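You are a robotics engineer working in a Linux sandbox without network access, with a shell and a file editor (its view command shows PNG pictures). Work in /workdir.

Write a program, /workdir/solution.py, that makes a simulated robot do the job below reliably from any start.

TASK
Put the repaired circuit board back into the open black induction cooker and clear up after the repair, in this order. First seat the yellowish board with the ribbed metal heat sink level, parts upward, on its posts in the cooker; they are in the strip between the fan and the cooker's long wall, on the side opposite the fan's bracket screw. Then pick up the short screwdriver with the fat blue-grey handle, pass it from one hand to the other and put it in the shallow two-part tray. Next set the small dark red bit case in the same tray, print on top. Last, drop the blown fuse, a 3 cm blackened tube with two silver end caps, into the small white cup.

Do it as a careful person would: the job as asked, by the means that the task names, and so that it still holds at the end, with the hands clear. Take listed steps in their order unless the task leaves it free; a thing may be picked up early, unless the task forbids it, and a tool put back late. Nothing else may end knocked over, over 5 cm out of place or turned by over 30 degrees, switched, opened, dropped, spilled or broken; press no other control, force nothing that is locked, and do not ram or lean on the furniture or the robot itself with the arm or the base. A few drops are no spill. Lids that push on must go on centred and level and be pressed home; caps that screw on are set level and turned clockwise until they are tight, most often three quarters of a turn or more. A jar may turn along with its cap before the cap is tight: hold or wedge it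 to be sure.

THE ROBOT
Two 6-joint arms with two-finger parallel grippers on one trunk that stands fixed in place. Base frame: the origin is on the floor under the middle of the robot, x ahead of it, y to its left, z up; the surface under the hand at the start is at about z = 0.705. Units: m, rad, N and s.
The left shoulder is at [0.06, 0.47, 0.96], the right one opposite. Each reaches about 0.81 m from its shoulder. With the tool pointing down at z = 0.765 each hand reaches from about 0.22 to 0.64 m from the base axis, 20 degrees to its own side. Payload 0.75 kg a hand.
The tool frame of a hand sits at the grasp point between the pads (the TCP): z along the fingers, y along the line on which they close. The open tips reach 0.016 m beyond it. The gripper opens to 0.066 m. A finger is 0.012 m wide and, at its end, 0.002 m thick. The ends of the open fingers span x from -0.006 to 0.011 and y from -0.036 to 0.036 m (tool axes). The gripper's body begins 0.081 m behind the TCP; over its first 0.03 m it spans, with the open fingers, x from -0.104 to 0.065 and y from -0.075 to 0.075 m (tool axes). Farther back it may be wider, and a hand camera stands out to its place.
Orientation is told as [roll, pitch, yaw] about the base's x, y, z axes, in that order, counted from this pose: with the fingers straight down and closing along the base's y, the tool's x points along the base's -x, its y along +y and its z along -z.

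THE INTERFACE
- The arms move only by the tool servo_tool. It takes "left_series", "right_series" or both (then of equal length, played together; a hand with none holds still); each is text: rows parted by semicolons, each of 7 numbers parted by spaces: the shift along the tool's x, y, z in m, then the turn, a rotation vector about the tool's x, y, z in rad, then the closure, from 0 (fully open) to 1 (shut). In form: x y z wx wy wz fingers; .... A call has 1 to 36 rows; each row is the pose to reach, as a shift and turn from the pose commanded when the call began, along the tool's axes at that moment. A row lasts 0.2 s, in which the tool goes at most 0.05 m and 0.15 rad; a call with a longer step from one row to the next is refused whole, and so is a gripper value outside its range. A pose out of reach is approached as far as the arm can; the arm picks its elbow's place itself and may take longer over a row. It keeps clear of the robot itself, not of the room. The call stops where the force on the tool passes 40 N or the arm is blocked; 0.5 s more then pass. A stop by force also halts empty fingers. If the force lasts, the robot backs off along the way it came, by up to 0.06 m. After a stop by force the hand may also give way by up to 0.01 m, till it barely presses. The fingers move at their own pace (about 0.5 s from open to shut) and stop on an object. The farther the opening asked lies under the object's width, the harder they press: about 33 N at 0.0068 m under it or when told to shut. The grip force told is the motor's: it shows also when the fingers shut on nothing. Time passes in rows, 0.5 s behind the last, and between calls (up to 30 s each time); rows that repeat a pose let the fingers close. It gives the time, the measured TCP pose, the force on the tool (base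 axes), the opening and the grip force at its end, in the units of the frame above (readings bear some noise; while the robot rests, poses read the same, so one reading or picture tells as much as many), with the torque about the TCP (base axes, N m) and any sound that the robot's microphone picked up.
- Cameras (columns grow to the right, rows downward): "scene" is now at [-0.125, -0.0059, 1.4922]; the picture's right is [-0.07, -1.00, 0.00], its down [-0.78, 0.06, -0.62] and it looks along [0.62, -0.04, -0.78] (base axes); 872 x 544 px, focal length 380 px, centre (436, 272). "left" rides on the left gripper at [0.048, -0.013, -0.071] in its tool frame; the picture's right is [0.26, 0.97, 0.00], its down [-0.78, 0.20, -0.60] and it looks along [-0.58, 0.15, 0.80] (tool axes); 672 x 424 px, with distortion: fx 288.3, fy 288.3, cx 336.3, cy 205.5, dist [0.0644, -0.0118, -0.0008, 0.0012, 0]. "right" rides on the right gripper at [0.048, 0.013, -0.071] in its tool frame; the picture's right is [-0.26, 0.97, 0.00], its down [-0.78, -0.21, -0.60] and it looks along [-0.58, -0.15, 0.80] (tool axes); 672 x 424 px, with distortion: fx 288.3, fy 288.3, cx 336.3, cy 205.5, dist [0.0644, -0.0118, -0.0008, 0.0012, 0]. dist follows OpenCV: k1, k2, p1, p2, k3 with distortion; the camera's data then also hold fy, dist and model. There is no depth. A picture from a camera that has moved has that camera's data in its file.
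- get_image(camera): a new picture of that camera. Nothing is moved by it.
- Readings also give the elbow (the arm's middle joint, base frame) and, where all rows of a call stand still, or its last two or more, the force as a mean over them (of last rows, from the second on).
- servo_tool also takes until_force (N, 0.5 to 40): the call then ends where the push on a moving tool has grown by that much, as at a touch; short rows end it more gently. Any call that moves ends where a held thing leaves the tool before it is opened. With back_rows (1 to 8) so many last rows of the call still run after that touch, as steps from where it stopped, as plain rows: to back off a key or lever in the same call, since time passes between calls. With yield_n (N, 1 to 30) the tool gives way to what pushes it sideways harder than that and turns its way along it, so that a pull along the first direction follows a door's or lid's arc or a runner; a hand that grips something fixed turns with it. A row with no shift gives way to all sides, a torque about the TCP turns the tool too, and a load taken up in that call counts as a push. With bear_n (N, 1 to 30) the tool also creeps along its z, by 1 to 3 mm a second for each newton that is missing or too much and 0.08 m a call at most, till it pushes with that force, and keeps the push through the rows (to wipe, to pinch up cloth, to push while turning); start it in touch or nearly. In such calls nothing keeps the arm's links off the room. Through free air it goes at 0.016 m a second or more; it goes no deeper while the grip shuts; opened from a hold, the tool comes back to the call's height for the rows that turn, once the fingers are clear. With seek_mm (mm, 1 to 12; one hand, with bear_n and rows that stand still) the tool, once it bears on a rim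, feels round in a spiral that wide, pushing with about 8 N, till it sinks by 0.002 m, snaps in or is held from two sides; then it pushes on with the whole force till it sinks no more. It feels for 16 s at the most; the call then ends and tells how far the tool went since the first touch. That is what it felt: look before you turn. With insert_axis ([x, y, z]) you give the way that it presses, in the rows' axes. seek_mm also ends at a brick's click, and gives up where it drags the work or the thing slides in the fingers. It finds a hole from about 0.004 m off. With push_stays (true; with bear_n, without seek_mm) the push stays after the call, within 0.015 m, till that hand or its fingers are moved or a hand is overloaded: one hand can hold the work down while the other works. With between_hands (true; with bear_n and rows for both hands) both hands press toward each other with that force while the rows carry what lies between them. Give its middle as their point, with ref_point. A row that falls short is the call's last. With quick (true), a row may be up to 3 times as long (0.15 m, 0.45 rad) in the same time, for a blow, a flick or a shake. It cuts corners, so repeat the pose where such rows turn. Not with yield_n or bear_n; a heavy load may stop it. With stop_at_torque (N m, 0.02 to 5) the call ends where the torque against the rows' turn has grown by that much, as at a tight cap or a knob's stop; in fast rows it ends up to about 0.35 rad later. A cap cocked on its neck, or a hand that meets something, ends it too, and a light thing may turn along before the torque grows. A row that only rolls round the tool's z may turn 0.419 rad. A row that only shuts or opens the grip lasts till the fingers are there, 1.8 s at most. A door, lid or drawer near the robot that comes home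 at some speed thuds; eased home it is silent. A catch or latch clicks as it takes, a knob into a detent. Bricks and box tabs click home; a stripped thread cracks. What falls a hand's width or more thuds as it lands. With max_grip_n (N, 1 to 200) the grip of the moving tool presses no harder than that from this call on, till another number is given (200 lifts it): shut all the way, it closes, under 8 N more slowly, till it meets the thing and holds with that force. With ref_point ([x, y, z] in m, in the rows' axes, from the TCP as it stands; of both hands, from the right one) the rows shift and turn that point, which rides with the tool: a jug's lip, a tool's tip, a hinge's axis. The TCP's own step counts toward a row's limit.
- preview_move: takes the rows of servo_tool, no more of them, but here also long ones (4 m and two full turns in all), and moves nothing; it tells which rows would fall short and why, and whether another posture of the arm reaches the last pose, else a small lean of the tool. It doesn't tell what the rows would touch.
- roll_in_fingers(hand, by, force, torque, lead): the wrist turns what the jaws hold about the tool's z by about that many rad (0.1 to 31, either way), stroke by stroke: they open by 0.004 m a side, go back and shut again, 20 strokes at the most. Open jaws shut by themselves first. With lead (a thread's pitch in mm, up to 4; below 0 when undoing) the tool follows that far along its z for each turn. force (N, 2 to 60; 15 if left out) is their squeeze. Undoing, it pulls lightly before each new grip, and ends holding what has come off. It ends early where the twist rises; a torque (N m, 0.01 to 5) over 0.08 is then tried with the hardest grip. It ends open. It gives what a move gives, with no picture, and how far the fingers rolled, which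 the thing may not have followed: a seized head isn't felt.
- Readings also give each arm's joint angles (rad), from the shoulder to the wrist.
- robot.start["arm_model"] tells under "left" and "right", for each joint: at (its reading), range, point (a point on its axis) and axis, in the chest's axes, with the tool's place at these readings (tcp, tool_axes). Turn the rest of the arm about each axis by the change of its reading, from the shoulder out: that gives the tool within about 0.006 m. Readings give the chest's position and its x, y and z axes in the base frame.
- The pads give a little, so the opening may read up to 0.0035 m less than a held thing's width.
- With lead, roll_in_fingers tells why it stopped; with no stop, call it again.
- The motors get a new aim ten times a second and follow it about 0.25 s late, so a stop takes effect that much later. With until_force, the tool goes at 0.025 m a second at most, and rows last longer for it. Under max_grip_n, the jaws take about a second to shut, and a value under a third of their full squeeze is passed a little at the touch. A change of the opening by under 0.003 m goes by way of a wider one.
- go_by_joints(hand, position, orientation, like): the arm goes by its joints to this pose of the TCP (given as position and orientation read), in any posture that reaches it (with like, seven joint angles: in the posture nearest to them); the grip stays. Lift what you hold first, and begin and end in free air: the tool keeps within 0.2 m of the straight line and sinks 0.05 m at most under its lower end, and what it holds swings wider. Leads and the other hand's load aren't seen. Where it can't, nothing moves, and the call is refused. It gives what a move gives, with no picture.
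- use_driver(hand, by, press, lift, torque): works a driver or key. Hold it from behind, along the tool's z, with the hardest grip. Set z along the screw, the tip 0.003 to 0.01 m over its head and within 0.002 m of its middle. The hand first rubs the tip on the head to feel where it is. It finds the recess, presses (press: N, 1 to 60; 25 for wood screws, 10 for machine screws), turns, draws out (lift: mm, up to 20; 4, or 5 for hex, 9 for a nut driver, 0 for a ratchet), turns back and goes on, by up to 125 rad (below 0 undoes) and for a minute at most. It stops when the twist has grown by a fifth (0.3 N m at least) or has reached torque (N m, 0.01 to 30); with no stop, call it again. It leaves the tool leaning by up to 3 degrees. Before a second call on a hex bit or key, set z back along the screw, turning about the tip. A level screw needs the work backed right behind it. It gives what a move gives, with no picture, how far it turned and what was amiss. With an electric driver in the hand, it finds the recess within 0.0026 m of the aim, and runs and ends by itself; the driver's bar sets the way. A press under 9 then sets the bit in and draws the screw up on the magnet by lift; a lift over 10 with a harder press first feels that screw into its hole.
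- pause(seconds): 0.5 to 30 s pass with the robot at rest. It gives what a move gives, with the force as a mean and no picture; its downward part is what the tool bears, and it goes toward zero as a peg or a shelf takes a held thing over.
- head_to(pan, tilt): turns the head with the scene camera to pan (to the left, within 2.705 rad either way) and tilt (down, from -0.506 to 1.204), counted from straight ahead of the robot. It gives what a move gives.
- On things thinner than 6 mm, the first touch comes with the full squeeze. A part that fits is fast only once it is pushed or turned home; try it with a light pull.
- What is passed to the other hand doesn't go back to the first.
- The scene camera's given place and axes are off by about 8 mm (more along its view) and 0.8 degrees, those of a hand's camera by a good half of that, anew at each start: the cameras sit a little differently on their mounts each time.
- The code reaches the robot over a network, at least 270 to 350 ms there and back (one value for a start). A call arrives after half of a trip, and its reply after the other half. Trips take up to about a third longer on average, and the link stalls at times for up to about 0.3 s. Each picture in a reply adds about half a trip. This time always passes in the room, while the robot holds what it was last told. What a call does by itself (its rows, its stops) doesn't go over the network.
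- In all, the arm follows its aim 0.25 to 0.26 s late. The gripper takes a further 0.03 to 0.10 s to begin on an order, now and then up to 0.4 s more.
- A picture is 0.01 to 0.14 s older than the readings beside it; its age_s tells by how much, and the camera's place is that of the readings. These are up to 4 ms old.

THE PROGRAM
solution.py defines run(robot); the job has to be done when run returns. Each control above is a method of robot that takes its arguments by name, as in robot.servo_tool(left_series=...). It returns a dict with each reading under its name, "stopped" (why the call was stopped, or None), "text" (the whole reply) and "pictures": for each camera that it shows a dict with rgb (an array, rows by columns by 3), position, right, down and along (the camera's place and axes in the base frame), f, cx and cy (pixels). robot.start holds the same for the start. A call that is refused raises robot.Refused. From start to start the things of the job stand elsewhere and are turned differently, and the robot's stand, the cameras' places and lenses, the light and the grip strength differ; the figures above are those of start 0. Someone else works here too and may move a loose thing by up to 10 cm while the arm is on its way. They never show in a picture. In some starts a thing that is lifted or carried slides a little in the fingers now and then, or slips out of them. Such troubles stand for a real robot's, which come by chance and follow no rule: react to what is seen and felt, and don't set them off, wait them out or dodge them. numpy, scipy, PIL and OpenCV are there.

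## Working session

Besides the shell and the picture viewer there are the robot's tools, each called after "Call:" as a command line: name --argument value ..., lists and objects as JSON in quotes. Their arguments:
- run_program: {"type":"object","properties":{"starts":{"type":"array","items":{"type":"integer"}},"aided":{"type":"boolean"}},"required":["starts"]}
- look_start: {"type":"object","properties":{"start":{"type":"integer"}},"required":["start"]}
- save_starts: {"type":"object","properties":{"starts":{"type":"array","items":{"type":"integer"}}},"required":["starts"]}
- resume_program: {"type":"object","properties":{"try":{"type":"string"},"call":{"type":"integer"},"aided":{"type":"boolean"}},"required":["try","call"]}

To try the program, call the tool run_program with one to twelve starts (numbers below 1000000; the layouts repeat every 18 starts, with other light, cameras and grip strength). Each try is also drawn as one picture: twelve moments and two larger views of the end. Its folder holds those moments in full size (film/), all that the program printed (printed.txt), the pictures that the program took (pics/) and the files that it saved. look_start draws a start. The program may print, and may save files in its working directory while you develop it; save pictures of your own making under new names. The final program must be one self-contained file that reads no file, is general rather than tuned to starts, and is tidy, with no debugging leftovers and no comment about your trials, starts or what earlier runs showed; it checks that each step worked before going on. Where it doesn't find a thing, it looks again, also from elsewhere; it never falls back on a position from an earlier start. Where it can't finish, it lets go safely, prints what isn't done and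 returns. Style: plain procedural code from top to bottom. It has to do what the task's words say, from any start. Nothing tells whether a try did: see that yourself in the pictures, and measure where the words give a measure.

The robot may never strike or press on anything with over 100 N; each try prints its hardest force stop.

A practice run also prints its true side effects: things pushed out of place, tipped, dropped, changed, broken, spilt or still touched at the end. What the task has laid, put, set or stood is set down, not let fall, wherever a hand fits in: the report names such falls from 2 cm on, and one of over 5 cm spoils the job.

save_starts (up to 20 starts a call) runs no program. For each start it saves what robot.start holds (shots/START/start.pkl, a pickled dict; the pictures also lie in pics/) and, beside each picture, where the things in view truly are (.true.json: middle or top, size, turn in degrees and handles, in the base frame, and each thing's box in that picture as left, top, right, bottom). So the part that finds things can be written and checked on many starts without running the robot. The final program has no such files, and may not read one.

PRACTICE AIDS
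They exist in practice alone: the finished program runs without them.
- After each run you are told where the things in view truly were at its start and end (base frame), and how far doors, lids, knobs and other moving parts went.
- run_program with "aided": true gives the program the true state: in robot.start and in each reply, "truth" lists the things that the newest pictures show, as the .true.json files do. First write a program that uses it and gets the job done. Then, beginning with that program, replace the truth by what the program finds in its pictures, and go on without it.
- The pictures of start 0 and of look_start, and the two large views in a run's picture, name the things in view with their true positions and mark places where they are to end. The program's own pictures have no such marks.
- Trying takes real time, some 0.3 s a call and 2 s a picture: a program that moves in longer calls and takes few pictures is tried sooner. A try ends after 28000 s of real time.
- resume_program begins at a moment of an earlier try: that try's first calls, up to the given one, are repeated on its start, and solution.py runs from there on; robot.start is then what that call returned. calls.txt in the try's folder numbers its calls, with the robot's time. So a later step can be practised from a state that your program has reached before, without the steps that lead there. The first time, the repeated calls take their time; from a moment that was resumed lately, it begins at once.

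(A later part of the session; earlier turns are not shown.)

View /workdir/dev/v.png

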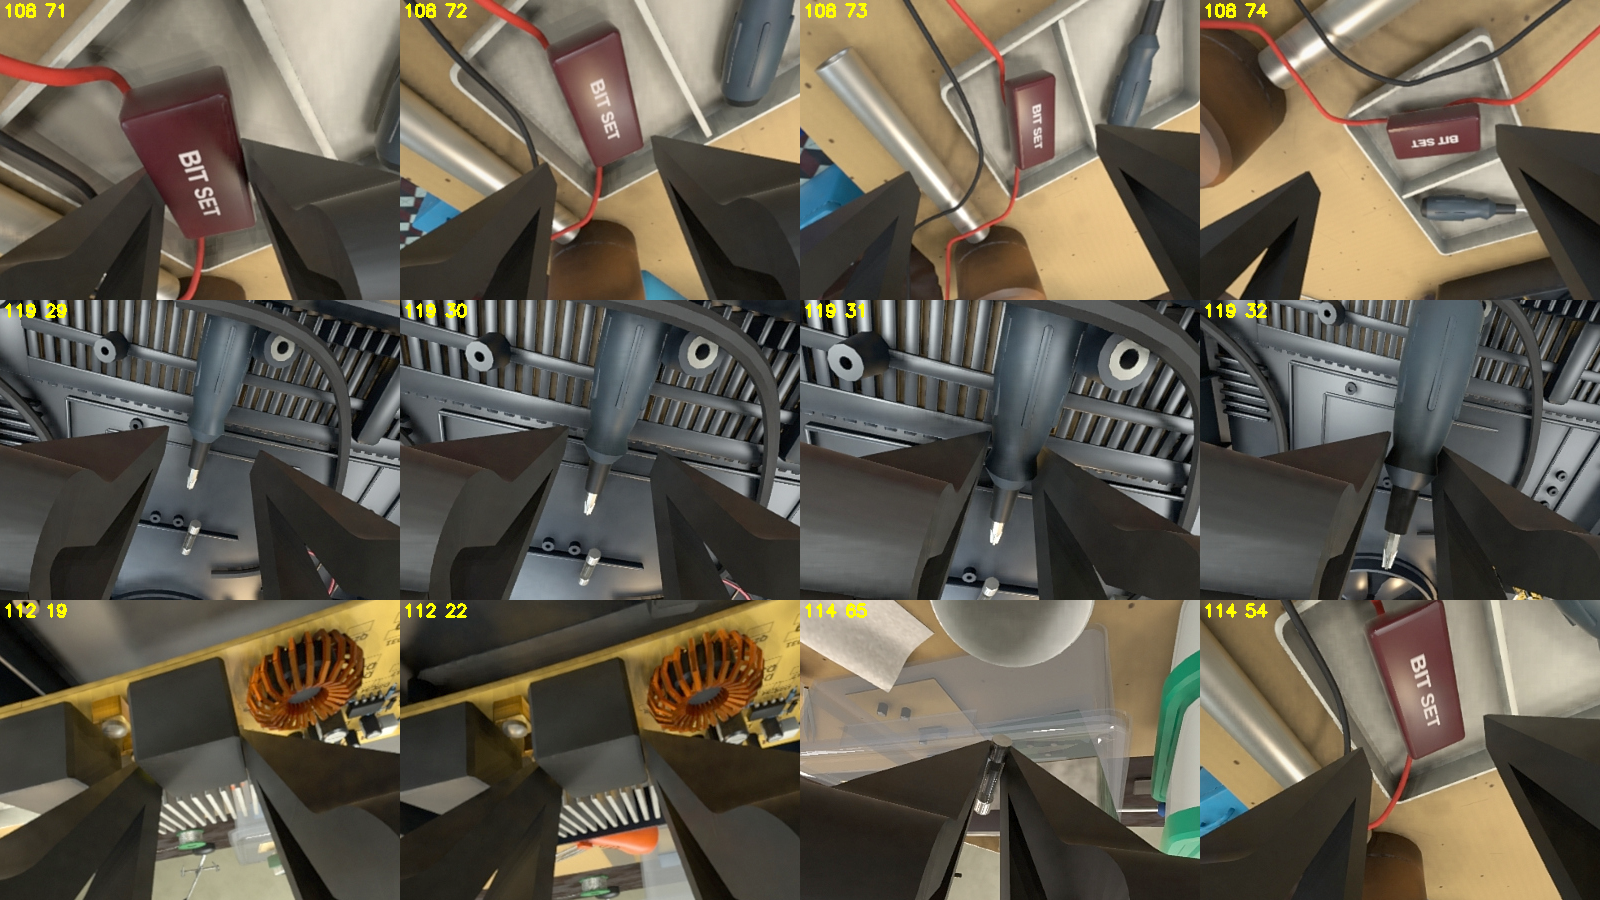

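```bash
cd /workdir; wc -l src/*.py; cat src/a_base.py src/b_poses.py
```

```text
  329 src/a_base.py
  110 src/b_poses.py
  107 src/c_calib.py
  238 src/d_find.py
   98 src/e_look.py
  168 src/f_hold.py
  156 src/g_steps.py
   30 src/h_run.py
 1236 total
"""Seat the circuit board in the cooker, then put away screwdriver, bit case and fuse.

The arms' readings are some degrees off, so each arm first calibrates itself on the
cooker's brass screw bosses. Things are found by matching simple solid models to the
pictures. Poses are 4 x 4 matrices in the base frame; units are m, rad and N.
"""
from itertools import product
from types import SimpleNamespace as Record

import cv2
import numpy as np
from numpy.linalg import inv, norm
from scipy.optimize import least_squares
from scipy.spatial import ConvexHull
from scipy.spatial.transform import Rotation


class Trouble(Exception):
    """A step cannot be carried on as planned."""


class OutOfReach(Trouble):
    """No pose of the arm serves the purpose."""


class Setback(Trouble):
    """A thing has been moved, missed or lost; its step begins afresh."""


# ---------------------------------------------------------------- geometry

def twist(six):
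    """Pose from a shift and a rotation vector."""
    pose = np.eye(4)
    pose[:3, 3] = six[:3]
    pose[:3, :3] = cv2.Rodrigues(np.array(six[3:], float))[0]
    return pose


def shift(x, y, z):
    return twist([x, y, z, 0, 0, 0])


def turn(x=0.0, y=0.0, z=0.0):
    return twist([0, 0, 0, x, y, z])


def step_to(start, end):
    """Shift and rotation vector from one pose to another, in the axes of the first."""
    change = inv(start) @ end
    return np.r_[change[:3, 3], Rotation.from_matrix(change[:3, :3]).as_rotvec()]


def carry(pose, points):
    return np.asarray(points, float) @ pose[:3, :3].T + pose[:3, 3]


def placed(pose, position):
    """The same axes at another position."""
    return shift(*(position - pose[:3, 3])) @ pose


def raised(pose, height):
    return shift(0, 0, height) @ pose


def heading(direction):
    return np.arctan2(direction[1], direction[0])


def tilt_of(pose):
    return np.arccos(np.clip(pose[2, 2], -1, 1))


def box(xs, ys, zs):
    """Corners of a box or rectangle, given in mm."""
    return np.array(list(product(xs, ys, zs)), float) / 1000


def solid(corners, margin):
    """Bounding planes of a convex body, grown by a margin."""
    planes = np.unique(ConvexHull(corners).equations.round(6), axis=0)
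    return planes - [0, 0, 0, margin]


def hidden(points, eye, planes):
    """Which points lie in or behind a convex body, as seen from the eye."""
    at_point = points @ planes[:, :3].T + planes[:, 3]
    rise = planes[:, :3] @ eye + planes[:, 3] - at_point
    crossing = -at_point / np.where(rise == 0, 1e-12, rise)
    enter = np.where(rise < 0, crossing, 0).max(-1)
    leave = np.where(rise >= 0, crossing, 1).min(-1)
    return np.maximum(enter, 0) < np.minimum(leave, 1)


# ---------------------------------------------------------------- the arms

SIDES = {"left": 1, "right": -1}
DOWN = turn(y=np.pi)
FULL_OPENING = 0.066
TIP = 0.016
UPPER_ARM, FOREARM, HAND = np.array([0.06, 0, 0.3]), 0.3, 0.2
JOINT_LOW = np.array([-3.0, -1.7, 0.62, -2.9, 0.2, -2.9])
JOINT_HIGH = np.array([3.0, 1.18, 2.9, 2.9, 2.1, 2.9])
# Friction lets each joint rest this far to either side of its mean sag.
JOINT_PLAY = np.array([2.5, 17, 7, 2.5, 4, 2]) / 1000
JOINT_SAG = np.array([0, 8, -2, -3, 2, 3]) / 1000
# Likely size of an arm's errors: joint zeros, camera shift and turn, shoulder place.
ARM_ERROR = np.r_[15, 15, 15, 50, 50, 25, [4] * 3, [9] * 3, [8] * 3] / 1000
FINGER = [np.r_[box([-4.5, 7.5], [0.5, 2.5], [16]), box([-19, 22], [1, 19], [-40])],
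          box([-26, 26], [1, 26], [-39, -66])]
GRIPPER_BODY = box([-104, 65], [-75, 75], [-66, -150])


def tool_pose(arm, q):
    """Where the tool of a faultless arm is at these joint angles."""
    elbow = shift(*arm.shoulder) @ turn(z=q[0]) @ turn(y=q[1]) @ shift(*UPPER_ARM)
    wrist = elbow @ turn(y=q[2]) @ shift(0, 0, FOREARM) @ turn(z=q[3]) @ turn(y=q[4])
    return wrist @ twist([0, 0, HAND, 0, 0, q[5]])


def joint_angles(arm, pose):
    """The inverse of tool_pose; the elbow comes out straight where the pose is too far."""
    wrist = pose[:3, 3] - HAND * pose[:3, 2] - arm.shoulder
    span, upper = norm(wrist), norm(UPPER_ARM)
    crank = np.arctan2(UPPER_ARM[0], UPPER_ARM[2])
    at_shoulder = np.arccos(np.clip((span**2 + upper**2 - FOREARM**2) / (2 * span * upper), -1, 1))
    at_elbow = np.arccos(np.clip((span**2 - upper**2 - FOREARM**2) / (2 * upper * FOREARM), -1, 1))
    q = [heading(wrist), np.arccos(wrist[2] / span) - at_shoulder - crank, at_elbow + crank]
    rest = inv(turn(z=q[0]) @ turn(y=q[1] + q[2])) @ pose
    return np.r_[q, heading(rest[:3, 2]), tilt_of(rest), np.arctan2(rest[2, 1], -rest[2, 0])]


def true_pose(arm, q, error=None):
    """Where the tool really is when the joints read q."""
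    error = arm.error if error is None else error
    return shift(*error[12:]) @ tool_pose(arm, q + error[:6])


def joints_for(arm, pose):
    """What the joints read when the tool really is at this pose."""
    return joint_angles(arm, shift(*-arm.error[12:]) @ pose) - arm.error[:6]


def where(arm):
    return true_pose(arm, arm.q)


def read_pose(reading, hand):
    roll, pitch, yaw = reading[hand + "_orientation"]
    return shift(*reading[hand + "_position"]) @ turn(z=yaw) @ turn(y=pitch) @ turn(x=roll) @ DOWN


def camera_pose(picture):
    pose = shift(*picture["position"])
    pose[:3, :3] = np.transpose([picture["right"], picture["down"], picture["along"]])
    return pose


def take_reading(job, reading):
    for hand, arm in job.arms.items():
        arm.q = joint_angles(arm, read_pose(reading, hand))
        arm.opening = reading[hand + "_opening"]
        if reading["stopped"]:
            arm.command = read_pose(reading, hand)


def set_up(robot):
    job = Record(robot=robot, arms={}, cooker=None, lamp=np.array([2.0, 0, 2.0]), last_seen={})
    for hand, side in SIDES.items():
        pose = read_pose(robot.start, hand)
        job.arms[hand] = Record(
            name=hand, side=side, shoulder=np.array([0.06, 0.47 * side, 0.96]),
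            mount=inv(pose) @ camera_pose(robot.start["pictures"][hand]),
            error=np.zeros(len(ARM_ERROR)), command=pose, sag=JOINT_SAG.copy(), closure=0.0, load=None)
    take_reading(job, robot.start)
    return job


def other(job, arm):
    return job.arms["right" if arm.name == "left" else "left"]


# ---------------------------------------------------------------- moving

def send(job, arm, poses, **options):
    """Command the poses one after another. Returns why the arm stopped, or None."""
    rows = []
    for start, end in zip([arm.command] + poses, poses):
        step = step_to(start, end)
        parts = int(max(norm(step[:3]) / 0.045, norm(step[3:]) / 0.14)) + 1
        rows += [start @ twist(step * (k + 1) / parts) for k in range(parts)]
    for first in range(0, len(rows), 36):
        batch = rows[first:first + 36]
        text = ";".join(" ".join(f"{v:.5f}" for v in [*step_to(arm.command, row), arm.closure])
                        for row in batch)
        reading = job.robot.servo_tool(**{arm.name + "_series": text}, **options)
        arm.command = batch[-1]
        take_reading(job, reading)
        if arm.load and arm.opening < arm.load.least_opening:
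            thing, arm.load = arm.load.thing, None
            job.last_seen[thing.name] = placed(np.eye(4), np.r_[where(arm)[:2, 3], thing.level])
            raise Setback(f"the {thing.name} slipped out of the {arm.name} hand")
        if reading["stopped"]:
            return reading["stopped"]
    return None


def follow(job, arm, path, free=True):
    """Lead the joints along a path, each command running ahead by the joint's friction."""
    start, poses = arm.q, []
    last, command = start, joint_angles(arm, arm.command)
    for q in path:
        way = np.sign(q - last) * (abs(q - last) > 0.0012)
        command = np.where(way == 0, command, q - arm.sag + way * JOINT_PLAY)
        last = np.where(way == 0, last, q)
        poses.append(tool_pose(arm, command))
    stopped = send(job, arm, poses)
    if free and not stopped:
        lag = arm.q - command
        slid = (arm.q - start) * way > 0.004
        sag = np.where(slid, lag + way * JOINT_PLAY, np.clip(arm.sag, lag - JOINT_PLAY, lag + JOINT_PLAY))
        arm.sag = np.clip(arm.sag + 0.6 * (sag - arm.sag), JOINT_SAG - 0.025, JOINT_SAG + 0.025)
    return stopped


def path_to(arm, goal, pace, straight):
    """Joint angles for each row of a move; pace is the tool's way in one row."""
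    start, end = where(arm), joints_for(arm, goal)
    step = step_to(start, goal)
    rows = int(max(norm(step[:3]) / pace, abs(end - arm.q).max() / (5 * pace))) + 1
    if straight:
        return [joints_for(arm, start @ twist(step * (k + 1) / rows)) for k in range(rows)]
    return [arm.q + (end - arm.q) * (k + 1) / rows for k in range(rows)]


def move(job, arm, goal, within=0.006, pace=0.022, straight=True):
    """Bring the tool to the goal, and correct until it is close enough."""
    stops = 0
    for _ in range(6):
        stopped = follow(job, arm, path_to(arm, goal, pace, straight))
        stops += bool(stopped)
        if stops > 2:
            raise Trouble(f"the {arm.name} arm is blocked")
        miss = step_to(where(arm), goal)
        if norm(miss[:3]) < within and norm(miss[3:]) < 0.008 + 4 * within:
            return


def set_fingers(job, arm, opening, force=200):
    arm.closure = float(np.clip(1 - opening / FULL_OPENING, 0, 1))
    send(job, arm, [arm.command] * 5, max_grip_n=force)


def touch_down(job, arm, goal):
    """A short slow move that may end in touch, and so is not corrected."""
    follow(job, arm, path_to(arm, goal, 0.003, True), free=False)


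# ---------------------------------------------------------------- pictures

def hand_solids(pose, opening, with_body):
    parts = [(part + [0, opening / 2, 0]) * [1, side, 1] for part in FINGER for side in (1, -1)]
    return [solid(carry(pose, part), 0.002) for part in parts + [GRIPPER_BODY] * with_body]


def take_view(job, arm=None, of_load=False):
    """A picture from a hand's camera, or from the scene camera, of what is held or else past it."""
    name = arm.name if arm else "scene"
    picture = job.robot.get_image(camera=name)["pictures"][name]
    view = Record(arm=arm, image=np.float32(picture["rgb"]), pose=camera_pose(picture),
                  focal=np.array([picture["f"], picture.get("fy", picture["f"])]),
                  centre=np.array([picture["cx"], picture["cy"]]),
                  distortion=picture.get("dist", np.zeros(5)),
                  hands=[(each, each.q, each.opening) for each in job.arms.values()],
                  loads=[solid(carry(where(each) @ each.load.pose, each.load.thing.points), 0.003)
                         for each in job.arms.values() if each.load and not of_load])
    if arm:
        view.q = joint_angles(arm, view.pose @ inv(arm.mount))
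    aim_view(view)
    return view


def eye_pose(arm, q, error=None):
    error = arm.error if error is None else error
    return true_pose(arm, q, error) @ twist(error[6:12]) @ arm.mount


def aim_view(view):
    """Give a view its calibrated pose and the hands that stand in its way."""
    if view.arm:
        view.pose = eye_pose(view.arm, view.q)
    view.blockers = view.loads + [part for arm, q, opening in view.hands
                                  for part in hand_solids(true_pose(arm, q), opening, arm is not view.arm)]


def to_pixels(view, local):
    """Pixels of points given in the camera's axes."""
    k1, k2, p1, p2 = view.distortion[:4]
    flat = np.clip(local[..., :2] / np.maximum(local[..., 2:], 1e-4), -1.7, 1.7)
    x, y = flat[..., 0], flat[..., 1]
    r = x * x + y * y
    radial = 1 + k1 * r + k2 * r * r
    bent = np.stack([x * radial + 2 * p1 * x * y + p2 * (r + 2 * x * x),
                     y * radial + 2 * p2 * x * y + p1 * (r + 2 * y * y)], -1)
    return bent * view.focal + view.centre


def project(view, points):
    return to_pixels(view, carry(inv(view.pose), points))


def visible(view, points):
    pixels = project(view, points)
    seen = ((pixels > 3) & (pixels < np.array(view.image.shape[1::-1]) - 4)).all(-1)
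    for planes in view.blockers:
        seen[seen] = ~hidden(points[seen], view.pose[:3, 3], planes)
    return seen


def sample(image, pixels):
    return cv2.remap(image, np.float32(pixels), None, cv2.INTER_LINEAR, borderMode=cv2.BORDER_REPLICATE)


def plane_grid(pose, half, cell):
    """A square of points in the x-y plane of a pose; columns run along x, rows along y."""
    ticks = np.arange(-round(half / cell), round(half / cell) + 1) * cell
    x, y = np.meshgrid(ticks, ticks)
    return carry(pose, np.dstack([x, y, 0 * x]))


# ---------------------------------------------------------------- choosing poses

# Balls (x, y, z, radius in the tool's axes) that cover the hand behind its fingers.
HAND_BALLS = np.array([[-85, 0, -108, 32], [0, 55, -100, 28], [0, -55, -100, 28], [45, 0, -88, 24],
                       [0, 0, -145, 48], [0, 0, -200, 45]]) / 1000
# The lamp's shade hangs askew; its place is the middle of its rim.
SHADE_RADIUS, SHADE_TILT = 0.095, turn(x=0.31)
# Lines of sight in the tool's axes: between open fingers, and beside what the left hand holds.
BETWEEN_FINGERS, BESIDE_LOAD = np.array([-0.40, 0, 0.92]), np.array([-0.15, 0.55, 0.82])


def hand_axes(yaw, forward=0.0, sideways=0.0):
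    """Fingers down, turned by yaw, then leaning ahead and to the robot's right."""
    return turn(x=-sideways, y=-forward) @ turn(z=yaw) @ DOWN


def hands_apart(one, two):
    """The gap between two hands behind their fingers."""
    apart = norm(carry(one, HAND_BALLS[:, :3])[:, None] - carry(two, HAND_BALLS[:, :3]), axis=2)
    return (apart - HAND_BALLS[:, 3] - HAND_BALLS[:, 3:]).min()


def lamp_gap(job, pose):
    balls = carry(inv(shift(*job.lamp) @ SHADE_TILT) @ pose, HAND_BALLS[:, :3])
    beside = np.maximum(norm(balls[:, :2], axis=1) - SHADE_RADIUS, 0)
    return (np.hypot(beside, np.minimum(balls[:, 2], 0)) - HAND_BALLS[:, 3]).min()


def feasible(job, arm, pose, lowest=0.75):
    """Whether the arm can take this pose with its hand clear of bench and lamp."""
    q = joints_for(arm, pose)
    heights = carry(pose, HAND_BALLS[:, :3])[:, 2] - HAND_BALLS[:, 3]
    return ((JOINT_LOW < q) & (q < JOINT_HIGH)).all() and heights.min() > lowest and lamp_gap(job, pose) > 0.025


def strain(arm, pose):
    """Grows as the elbow straightens, where the joints' friction reads as a large force."""
    return 5 * max(1.05 - joints_for(arm, pose)[2], 0)**2


def travel(job, arm, goal, within=0.02):
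    """Go through free air by the joints, on a detour where the hand would dip or brush the lamp."""
    start, end = arm.q, joints_for(arm, goal)
    floor = min(where(arm)[2, 3], goal[2, 3], 0.82) - 0.006
    for back, up in sorted(product([0, 0.03, 0.06, 0.1], [0, 0.02, 0.05]), key=sum):
        middle = shift(-back, 0, up) @ true_pose(arm, (start + end) / 2)
        via = joints_for(arm, middle) if back or up else (start + end) / 2
        poses = [true_pose(arm, q) for q in np.r_[np.linspace(start, via, 8), np.linspace(via, end, 8)]]
        if all(pose[2, 3] > floor and lamp_gap(job, pose) > 0.02 for pose in poses[1:]):
            if back or up:
                move(job, arm, middle, within=0.03, straight=False)
            break
    move(job, arm, goal, within, straight=False)


def park(job, arm):
    goal = shift(0.25, 0.34 * arm.side, 0.96) @ DOWN
    if norm(step_to(where(arm), goal)[:3]) > 0.05:
        travel(job, arm, goal, within=0.03)


def look_pose(arm, target, axes, distance):
    """The pose with these axes from which the camera sees the target past fingers and load."""
    sight = BESIDE_LOAD * [1, arm.side, 1] if arm.load else BETWEEN_FINGERS
    return placed(axes, target - carry(axes, arm.mount[:3, 3] + distance * sight))


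def drawn_in(arm, pose):
    """The pose, moved toward the shoulder where it is too far."""
    wrist = pose[:3, 3] - HAND * pose[:3, 2] - arm.shoulder
    excess = max(norm(wrist) - 0.56, 0)
    return shift(*(-excess * wrist[:2] / norm(wrist[:2])), 0) @ pose


def look_at(job, arm, target, yaw, distance=0.2):
    """Take a picture of a point, from as near to this yaw and to upright as the arm can."""
    choices = product(np.arange(-8, 9) * 0.3, np.arange(-1, 6) * 0.15, np.arange(-4, 5) * 0.15)
    for swing, forward, sideways in sorted(choices, key=lambda c: 0.1 * c[0]**2 + c[1]**2 + c[2]**2):
        pose = look_pose(arm, target, hand_axes(yaw + swing, forward, sideways), distance)
        if (pose[2, 3] > 0.795 and feasible(job, arm, raised(pose, 0.01), lowest=0.82)
                and hands_apart(pose, where(other(job, arm))) > 0.05):
            travel(job, arm, pose)
            return take_view(job, arm)
    raise OutOfReach(f"the {arm.name} hand cannot look there")


# Calibration looks of the left hand (mirrored for the right one):
# x and y of the point on the cooker, then yaw, lean ahead and lean sideways.
SURVEY = [(-0.1, 0.1, -1.5, 0.1, -0.1), (0.05, -0.1, -2.2, 0.4, -0.5), (-0.1, -0.05, -1.5, 0.3, 0.3),
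          (-0.05, 0.15, -0.7, 0.1, 0.4), (-0.05, 0.1, -0.1, 0.5, -0.1), (0.05, -0.05, 0.5, 0.0, 0.5),
          (-0.05, -0.05, 0.8, -0.2, 0.6)]


def survey_poses(job, arm):
    for x, y, yaw, forward, sideways in SURVEY:
        axes = hand_axes(yaw * arm.side, forward, sideways * arm.side)
        pose = drawn_in(arm, look_pose(arm, job.cooker[:3, 3] + [x, y * arm.side, 0], axes, 0.26))
        if feasible(job, arm, pose, lowest=0.82):
            yield pose


def clear_the_view(job):
    """Draw both hands back from the bench and turn the head to it."""
    for arm in job.arms.values():
        here = where(arm)
        move(job, arm, placed(here, np.array([0.27, here[1, 3], here[2, 3]])), within=0.03)
        park(job, arm)
    take_reading(job, job.robot.head_to(pan=0.0, tilt=0.95))
```

```bash
cd /workdir; cat src/c_calib.py src/d_find.py
```

```text
# ---------------------------------------------------------------- calibration

# The cooker's frame lies in the middle of its screw bosses, level with their tops.
# Its y runs along the long walls, away from the fan; the board's posts are toward +x.
BOSS_HEIGHT = 0.735
# Bright round marks in the cooker: seven bosses and the fan's label.
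MARKS = np.array([[120.8, 168.8, 0], [121.8, 21.3, 0], [121.4, -170.1, 0], [-121.4, -166.7, 0],
                  [-123.7, 10.6, 0], [-120.8, 168.0, 0], [-7.1, 164.7, 0], [-24.2, -66.7, -1.9]]) / 1000
# How each looks: its radius, then its brightness in quarters of that from the middle out.
MARK_LOOKS = [(0.0064, [0, 1, 0.85, 0.55, 0])] * 7 + [(0.013, [0.9, 0.9, 1, 1, 0])]
COOKER_ERROR = np.array([0.012, 0.012, 0.025])


def unpack(job, state):
    """The cooker's pose and both arms' errors, from unknowns counted in their likely sizes."""
    x, y, yaw = state[:3] * COOKER_ERROR
    errors = dict(zip(SIDES, state[3:].reshape(2, -1) * ARM_ERROR))
    return job.rough_cooker @ twist([x, y, 0, 0, 0, yaw]), errors


def mark_pixels(job, state, view, marks):
    cooker, errors = unpack(job, state)
    eye = eye_pose(view.arm, view.q, errors[view.arm.name])
    return to_pixels(view, carry(inv(eye) @ cooker, MARKS[marks])).ravel()


def round_spots(view, centre, radius, shades, reach):
    """Pixels near a point that show a level round mark, each with how well it fits."""
    cell = radius / 8
    grid = plane_grid(shift(*centre), reach + 11 * cell, cell)
    patch = sample(np.sqrt(view.image.mean(2)), project(view, grid))
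    quarters = norm(plane_grid(np.eye(4), 10 * cell, cell), axis=2) / radius * 4
    blur = 0.9 * norm(view.pose[:3, 3] - centre) / view.focal[0] / cell
    pattern = cv2.GaussianBlur(np.float32(np.interp(quarters - 0.5, range(5), shades)), (0, 0), blur)
    fit = cv2.matchTemplate(patch, pattern, cv2.TM_CCOEFF_NORMED)
    peaks = (fit == cv2.dilate(fit, np.ones((11, 11)))) & (fit > 0.65)
    spots = []
    for row, column in np.argwhere(peaks[1:-1, 1:-1]) + 1:
        lines = fit[row, column - 1:column + 2], fit[row - 1:row + 2, column]
        offset = [(a - c) / (2 * min(a - 2 * b + c, -1e-6)) for a, b, c in lines]
        spot = grid[row + 10, column + 10] + np.r_[offset, 0] * cell
        sight = view.pose[:3, 3] - spot
        if sight[2] > 0.45 * norm(sight) and visible(view, plane_grid(shift(*spot), radius, radius)).all():
            spots.append((project(view, spot), fit[row, column]))
    return spots


def match_marks(job, view):
    """The likeliest pairing of the cooker's marks with spots in the picture."""
    marks = np.arange(len(MARKS))
    expected = mark_pixels(job, job.state, view, marks)
    slopes = np.transpose([mark_pixels(job, job.state + 0.01 * unit, view, marks) - expected
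                           for unit in np.eye(len(job.state))]) / 0.01
    spread = slopes @ job.doubt @ slopes.T
    spread += np.diag(0.8 + 0.003 * np.diag(spread))
    guesses = [(0.0, [], expected, spread)]
    for mark, centre in zip(marks, carry(job.cooker, MARKS)):
        rows = slice(2 * mark, 2 * mark + 2)
        stray = 3.5 * np.sqrt(np.trace(spread[rows, rows]))
        if norm(expected[rows] - view.centre) > 400 + min(stray, 100):
            continue
        reach = min(stray * norm(centre - view.pose[:3, 3]) / view.focal[0], 0.12)
        spots = round_spots(view, centre, *MARK_LOOKS[mark], reach)
        for score, pairs, mean, cov in list(guesses):
            weight = inv(cov[rows, rows])
            gain = cov[:, rows] @ weight
            for pixel, fit in spots:
                miss = pixel - mean[rows]
                merit = 7 + 14 * (fit - 0.8) + (np.log(np.linalg.det(weight)) - miss @ weight @ miss) / 2
                if miss @ weight @ miss < 16:
                    guesses.append((score + merit, pairs + [(mark, pixel)], mean + gain @ miss,
                                    cov - gain @ cov[rows]))
        guesses = sorted(guesses, key=lambda guess: -guess[0])[:300]
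    return guesses[0][:2]


def calibrate(job, view, least_score=6):
    """Refit the cooker's pose and the arms' errors with the marks that this view shows."""
    aim_view(view)
    score, pairs = match_marks(job, view)
    if score < least_score:
        return 0
    job.sightings[id(view)] = (view, [mark for mark, _ in pairs], np.ravel([pixel for _, pixel in pairs]))

    def misfit(state):
        misses = np.concatenate([mark_pixels(job, state, seen, marks) - pixels
                                 for seen, marks, pixels in job.sightings.values()]) / 0.4
        return np.r_[misses / (1 + (misses / 3)**2)**0.25, state]

    fit = least_squares(misfit, job.state, method="lm", xtol=1e-4, ftol=1e-5)
    job.state, job.doubt = fit.x, inv(fit.jac.T @ fit.jac)
    job.cooker, errors = unpack(job, job.state)
    for hand, arm in job.arms.items():
        arm.error = errors[hand]
    aim_view(view)
    return len(pairs)


def begin_calibration(job, cooker):
    job.cooker = job.rough_cooker = cooker
    job.state = np.zeros(len(COOKER_ERROR) + 2 * len(ARM_ERROR))
    job.doubt = np.eye(len(job.state))
    job.sightings = {}
    for arm in job.arms.values():
        arm.error = 0 * ARM_ERROR


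# ---------------------------------------------------------------- what things look like

def lathe(*rings, axis=2):
    """Points of a round body from (place on the axis, radius) pairs in mm."""
    angles = np.arange(20) * np.pi / 10
    points = [[radius * np.cos(a), radius * np.sin(a), place] for place, radius in rings for a in angles]
    return np.roll(points, axis - 2, axis=1) / 1000


def model(name, symmetry, level, parts, patches=(), wobble=(0.005, 0.005)):
    """A thing made of convex parts (points, colour) and of patches that have no sharp outline.

    Flat parts are markings on the others. Symmetry is how often it looks alike in a turn, 0 if
    round. Level is the usual height of its origin over the bench, wobble its likely tilt about x and y.
    """
    shapes, colours = zip(*parts, *patches)
    points = np.concatenate(shapes)
    return Record(name=name, symmetry=symmetry, shapes=shapes, colours=colours, sharp=len(parts), points=points,
                  level=TABLE_HEIGHT + level, wobble=wobble, radius=norm(points, axis=1).max())


TABLE_HEIGHT = 0.705
TAN, DARK, BLUE = (180, 150, 98), (46, 50, 52), (25, 91, 140)
WHITE, SHADED, STEEL, CAPACITOR = (210, 205, 185), (155, 152, 135), (140, 143, 140), (66, 66, 62)

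COOKER = model("cooker", 1, 0.03, [(box([-141, 141], [-184, 184], [-30, 4]), (55, 55, 55)),
                             (lathe((-2, 14)) + MARKS[7] * [1, 1, 0], WHITE)])
LAMP = model("lamp", 0, 0.296,
             [(carry(SHADE_TILT, lathe((0, 90), (30, 87), (60, 74), (85, 56), (95, 45))), BLUE),
              (carry(SHADE_TILT, lathe((115, 40), (148, 39), (160, 28))), BLUE)], wobble=(0.03, 0.03))
BOARD = model("board", 1, 0.04, [(box([-85, 85], [-41, 41], [-1.6, 0]), (170, 145, 75)),
                           (box([13, 83], [-5, 39], [0, 24.6]), (130, 128, 118)),
                           (box([14.5, 40.7], [-39.5, -8.3], [0, 24]), CAPACITOR),
                           (box([57.5, 81.8], [-39.4, -10.1], [0, 24]), CAPACITOR),
                           (box([-79.7, -40.6], [-33.5, -10.2], [0, 23.6]), CAPACITOR)],
              [(lathe((0, 14), (11, 14)) + [-0.002, -0.025, 0], (100, 60, 25))], wobble=(0.05, 0.05))
SCREWDRIVER = model("screwdriver", 1, 0.012,
                    [(lathe((-44, 6), (-38, 9), (-22, 10.3), (8, 8), (14, 5.5), axis=0), (50, 66, 78)),
                     (lathe((14, 4), (31, 4), axis=0), (42, 46, 47)),
                     (lathe((31, 2.5), (43, 2.3), axis=0), STEEL)], wobble=(0.001, 0.03))
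FUSE = model("fuse", 2, 0.01, [(lathe((-9, 2.8), (9, 2.8), axis=0), (54, 54, 48)),
                         *[(np.r_[box([9 * end, 15.5 * end], [-2.6, 2.6], [1]), box([9 * end, 15.5 * end], [-1, 1], [3])],
                            STEEL) for end in (1, -1)]], wobble=(0.001, 0.3))
CASE = model("bit case", 2, 0.016, [(np.r_[box([-30, 30], [-15, 15], [-14, -1]), box([-29, 29], [-14, 14], [-16, 0])],
                              (90, 45, 48))],
             [(box([-15, 15], [-3.5, 3.5], [0]), (160, 130, 128))])
TRAY = model("tray", 2, 0.022, [(box([-74, 74], [-48, 48], [-22, 0]), SHADED), (box([-75, 75], [-49, 49], [0]), WHITE),
                         *[(box([2 * side, 72 * side], [-46, 46], [0]), SHADED) for side in (1, -1)]],
             [(box([12 * side, 62 * side], [-36, 36], [-8]), WHITE) for side in (1, -1)])
CUP = model("cup", 0, 0.05, [(lathe((-50, 22), (0, 29)), (120, 125, 118)), (lathe((0, 29.5)), WHITE),
                       (lathe((0, 27)), (130, 138, 130))])


# ---------------------------------------------------------------- finding things

OPPONENTS = np.float32([[0.6, 1.5, 0.8], [0.6, 0, -1.6], [0.6, -1.5, 0.8]])
TONE_WEIGHTS = np.float32([0.5, 1.6, 2.5])
# How much an offset in brightness, or in a hue, counts against a match.
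TONE_OFFSETS = [0.03, 0.25, 0.1]


def tones(colours):
    """Brightness and two hues, to which light and colour cast only add a constant."""
    return np.log(np.float32(colours) + 18) @ OPPONENTS * TONE_WEIGHTS


def painted(thing, eye, flatten, size):
    """A square picture of the parts' numbers, counted from 1; flatten says where a point falls."""
    image = np.zeros((size, size), np.uint8)
    depths = [norm(shape - eye, axis=1).max() * np.ptp(shape, axis=0).all() for shape in thing.shapes]
    for k in np.argsort(np.negative(depths), kind="stable"):
        outline = cv2.convexHull(np.int32(flatten(thing.shapes[k]) * 16))
        cv2.fillConvexPoly(image, outline, int(k + 1), shift=4)
    return image


def shrunk(image):
    """A third of the size, with the middle kept."""
    return cv2.blur(np.float32(image), (5, 5))[::3, ::3]


def pattern_of(thing, yaw, eye, size, cell, ground):
    """The turned thing's tones as the eye sees them in the plane of its origin, and their weights."""
    def flatten(points):
        points = carry(turn(z=yaw), points)
        return 3 * size + 3 / cell * (eye + (points - eye) * eye[2] / (eye[2] - points[:, 2:]))[:, :2]

    parts = painted(thing, carry(turn(z=-yaw), eye), flatten, 6 * size + 1)
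    around = cv2.dilate(parts, cv2.getStructuringElement(cv2.MORPH_ELLIPSE, (15, 15)))
    return tones(shrunk(np.array([ground, *thing.colours])[parts])), shrunk(0.3 * (parts > 0) + 0.7 * (around > 0))


def search(thing, views, plane, reach, yaws, ground, cell):
    """Poses with their origin in this plane where the thing matches, best first, with scores up to 1."""
    def summed(layer, kernel):
        return cv2.filter2D(layer, -1, kernel)[size:-size, size:-size]

    size, steps = int(1.35 * thing.radius / cell) + 4, round(reach / cell)
    grid = plane_grid(plane, (size + steps) * cell, cell / 3)
    shared, total, cover = np.zeros((3, len(yaws), 2 * steps + 1, 2 * steps + 1))
    for view in views:
        seen = np.float32(visible(view, grid[::3, ::3]))
        picture = tones(shrunk(sample(view.image, project(view, grid)))) * seen[..., None]
        layers = np.dstack([seen, picture, (picture**2).sum(2)])
        for k, yaw in enumerate(yaws):
            pattern, weight = pattern_of(thing, yaw, (inv(plane) @ view.pose)[:3, 3], size, cell, ground)
            mean = (pattern * weight[..., None]).sum((0, 1)) / weight.sum()
            pattern -= mean
            count, *sums, squares = np.moveaxis(summed(layers, weight), 2, 0)
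            count = np.maximum(count, 1)
            cover[k] = np.maximum(cover[k], count / weight.sum())
            power = weight * (pattern**2).sum(2)
            total[k] += squares + 0.9 * summed(seen, power) + 0.1 * power.sum()
            for c, offset in enumerate(TONE_OFFSETS):
                shown = summed(seen, weight * pattern[..., c])
                shared[k] += 2 * (summed(picture[..., c], weight * pattern[..., c]) - shown * sums[c] / count)
                total[k] += (offset * (sums[c] - shown - mean[c] * count)**2 - sums[c]**2 - shown**2) / count
    scores = shared / total * np.sqrt(cover)
    best = scores.max(0)
    peaks = sorted(np.argwhere(best == cv2.dilate(best, np.ones((9, 9)))), key=lambda at: -best[tuple(at)])
    return [(best[y, x], plane @ twist([(x - steps) * cell, (y - steps) * cell, 0, 0, 0, yaws[scores[:, y, x].argmax()]]))
            for y, x in peaks[:4]]


def matches(thing, views, plane, reach, ground, swing=np.pi):
    """Search coarsely, then finely round the best places."""
    cell = np.clip(thing.radius / 16, 0.0016, 0.012)
    swing = min(swing, np.pi / thing.symmetry) if thing.symmetry else 0
    found = search(thing, views, plane, reach, np.linspace(-swing, swing, 2 * int(swing / 0.17) + 1), ground, cell)
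    yaws = np.linspace(-0.12, 0.12, 7) if swing else [0]
    return [search(thing, views, pose, 2 * cell, yaws, ground, cell * 0.6)[0]
            for score, pose in found if score >= found[0][0] - 0.22]


def outline_of(thing, pose, view, ground):
    """Visible points of the parts' outlines, with their normals in the picture, colour steps and parts."""
    def flatten(points):
        local = carry(to_camera, points)
        return 500 + 300 * np.clip(local[:, :2] / np.maximum(local[:, 2:], 0.005), -20, 20)

    to_camera = inv(view.pose) @ pose
    parts = painted(thing, inv(to_camera)[:3, 3], flatten, 1000)
    palette = np.array([ground, *thing.colours]) @ OPPONENTS
    found = []
    for k, shape in enumerate(thing.shapes[:thing.sharp], 1):
        ring = shape[cv2.convexHull(np.float32(flatten(shape)), returnPoints=False).ravel()]
        ring = np.r_[ring, ring[:1]]
        way = np.r_[0, np.cumsum(norm(np.diff(ring, axis=0), axis=1))]
        marks = np.arange(0, way[-1], max(thing.radius / 30, 0.001))
        points, ahead = [np.transpose([np.interp(marks + d, way, c, period=way[-1]) for c in ring.T])
                         for d in (0, 0.0001)]
        normals = (flatten(ahead) - flatten(points))[:, ::-1] * [1, -1]
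        normals /= norm(normals, axis=1, keepdims=True) + 1e-9
        inside, outside = [parts[tuple(np.clip(flatten(points) + d * normals + 0.5, 0, 999).astype(int).T[::-1])]
                           for d in (-1.2, 2)]
        steps = palette[outside] - palette[k]
        good = (inside == k) & (norm(steps, axis=1) > 25) & visible(view, carry(pose, points))
        found.append(np.c_[points, normals, steps, inside][good])
    found = np.concatenate(found)
    return Record(view=view, points=found[:, :3], normals=found[:, 3:5], steps=found[:, 5:8], parts=found[:, 8])


def add_edges(outline, pose, reach):
    """Give each point of an outline the pixel of the likeliest edge near it, and that edge's clearness."""
    view, normals, steps = outline.view, outline.normals[:, None], outline.steps
    offsets = np.arange(-2 * reach - 1, 2 * reach + 1.01, 0.25)
    lines = project(view, carry(pose, outline.points))[:, None] + normals * offsets[:, None]
    profile = sum(sample(view.image, lines + normals[..., ::-1] * [d, -d]) for d in (-1, 0, 1)) / 3 @ OPPONENTS
    rise = np.einsum("nsc,nc->ns", profile[:, 6:] - profile[:, :-6], steps) / (steps**2).sum(1, keepdims=True)
    peaks = (rise[:, 1:-1] >= rise[:, 2:]) & (rise[:, 1:-1] >= rise[:, :-2])
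    clearness = np.clip(rise[:, 1:-1] * peaks, 0, 1)
    best = np.arange(len(lines)), (clearness * np.exp(-(offsets[4:-4] / reach)**2 / 2)).argmax(1)
    outline.pixels, outline.clearness = lines[:, 4:-4][best], np.clip(clearness[best] * 4 - 0.2, 0, 1)
    return outline


def refine(thing, views, pose, leeway, ground, reaches=(4, 3, 2, 1.5, 1.5)):
    """Fit the thing's outlines to the edges; leeway is how far each of the pose's six numbers may be off.

    Returns a score up to 1, which is low where any part lacks its edges, and the pose.
    """
    def misses(change):
        moved = pose @ twist(change * leeway)
        return np.concatenate([((project(o.view, carry(moved, o.points)) - o.pixels) * o.normals).sum(1)
                               for o in outlines])

    def misfit(change):
        miss = misses(change)
        return np.r_[miss * np.sqrt(clearness / (1 + (3 * miss / reach)**2)**0.75), change]

    change, fitted = np.zeros(6), pose
    for reach in reaches:
        outlines = [outline_of(thing, fitted, view, ground) for view in views]
        outlines = [add_edges(outline, fitted, reach) for outline in outlines if len(outline.points)]
        if not outlines:
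            return 0.0, pose
        clearness = np.concatenate([outline.clearness for outline in outlines])
        change = least_squares(misfit, change, method="lm", xtol=1e-3).x
        fitted = pose @ twist(change * leeway)
    hits, parts = clearness * (abs(misses(change)) < 1.3), np.concatenate([o.parts for o in outlines])
    shares = [(hits[parts == k].sum() + 0.4) / ((parts == k).sum() + 2) for k in np.unique(parts)]
    return np.exp(np.mean(np.log(shares))) * len(hits) / (len(hits) + 10), fitted


def ground_at(job, thing, place):
    """The colour that a thing at this place is seen against."""
    if job.cooker is None:
        return DARK if thing is LAMP else TAN
    if thing is not TRAY and in_tray(job, place):
        return WHITE
    return DARK if (abs(carry(inv(job.cooker), place)[:2]) < [0.14, 0.185]).all() else TAN


def in_tray(job, place):
    tray = job.last_seen.get(TRAY.name)
    return tray is not None and (abs(carry(inv(tray), place)[:2]) < [0.072, 0.046]).all()


def judge(thing, views, start, leeway, ground):
    """Refine a pose and score it by both colours and edges."""
    edges, pose = refine(thing, views, start, np.array(leeway), ground)
    colours, _ = search(thing, views, pose, 0, [0], ground, max(thing.radius / 27, 0.0008))[0]
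    return (colours + edges) / 2, pose


def fits_near(job, thing, views, plane, reach, swing=np.pi):
    """Scored poses of the thing near a place, best first."""
    leeway = [0.003, 0.003, 0.002, *thing.wobble, 0.05]
    starts, fits = [], []
    for ground in {ground_at(job, thing, place) for place in plane_grid(plane, reach, reach).reshape(-1, 3)}:
        starts += [(score, pose) for score, pose in matches(thing, views, plane, reach, ground, swing)
                   if reach < 0.05 or ground_at(job, thing, pose[:3, 3]) == ground]
    for _, start in sorted(starts, key=lambda found: -found[0]):
        if all(norm(start[:3, 3] - pose[:3, 3]) > 0.004 for _, pose in fits):
            fits.append(judge(thing, views, start, leeway, ground_at(job, thing, start[:3, 3])))
    return sorted(fits, key=lambda fit: -fit[0]) or [(0.0, plane)]
```

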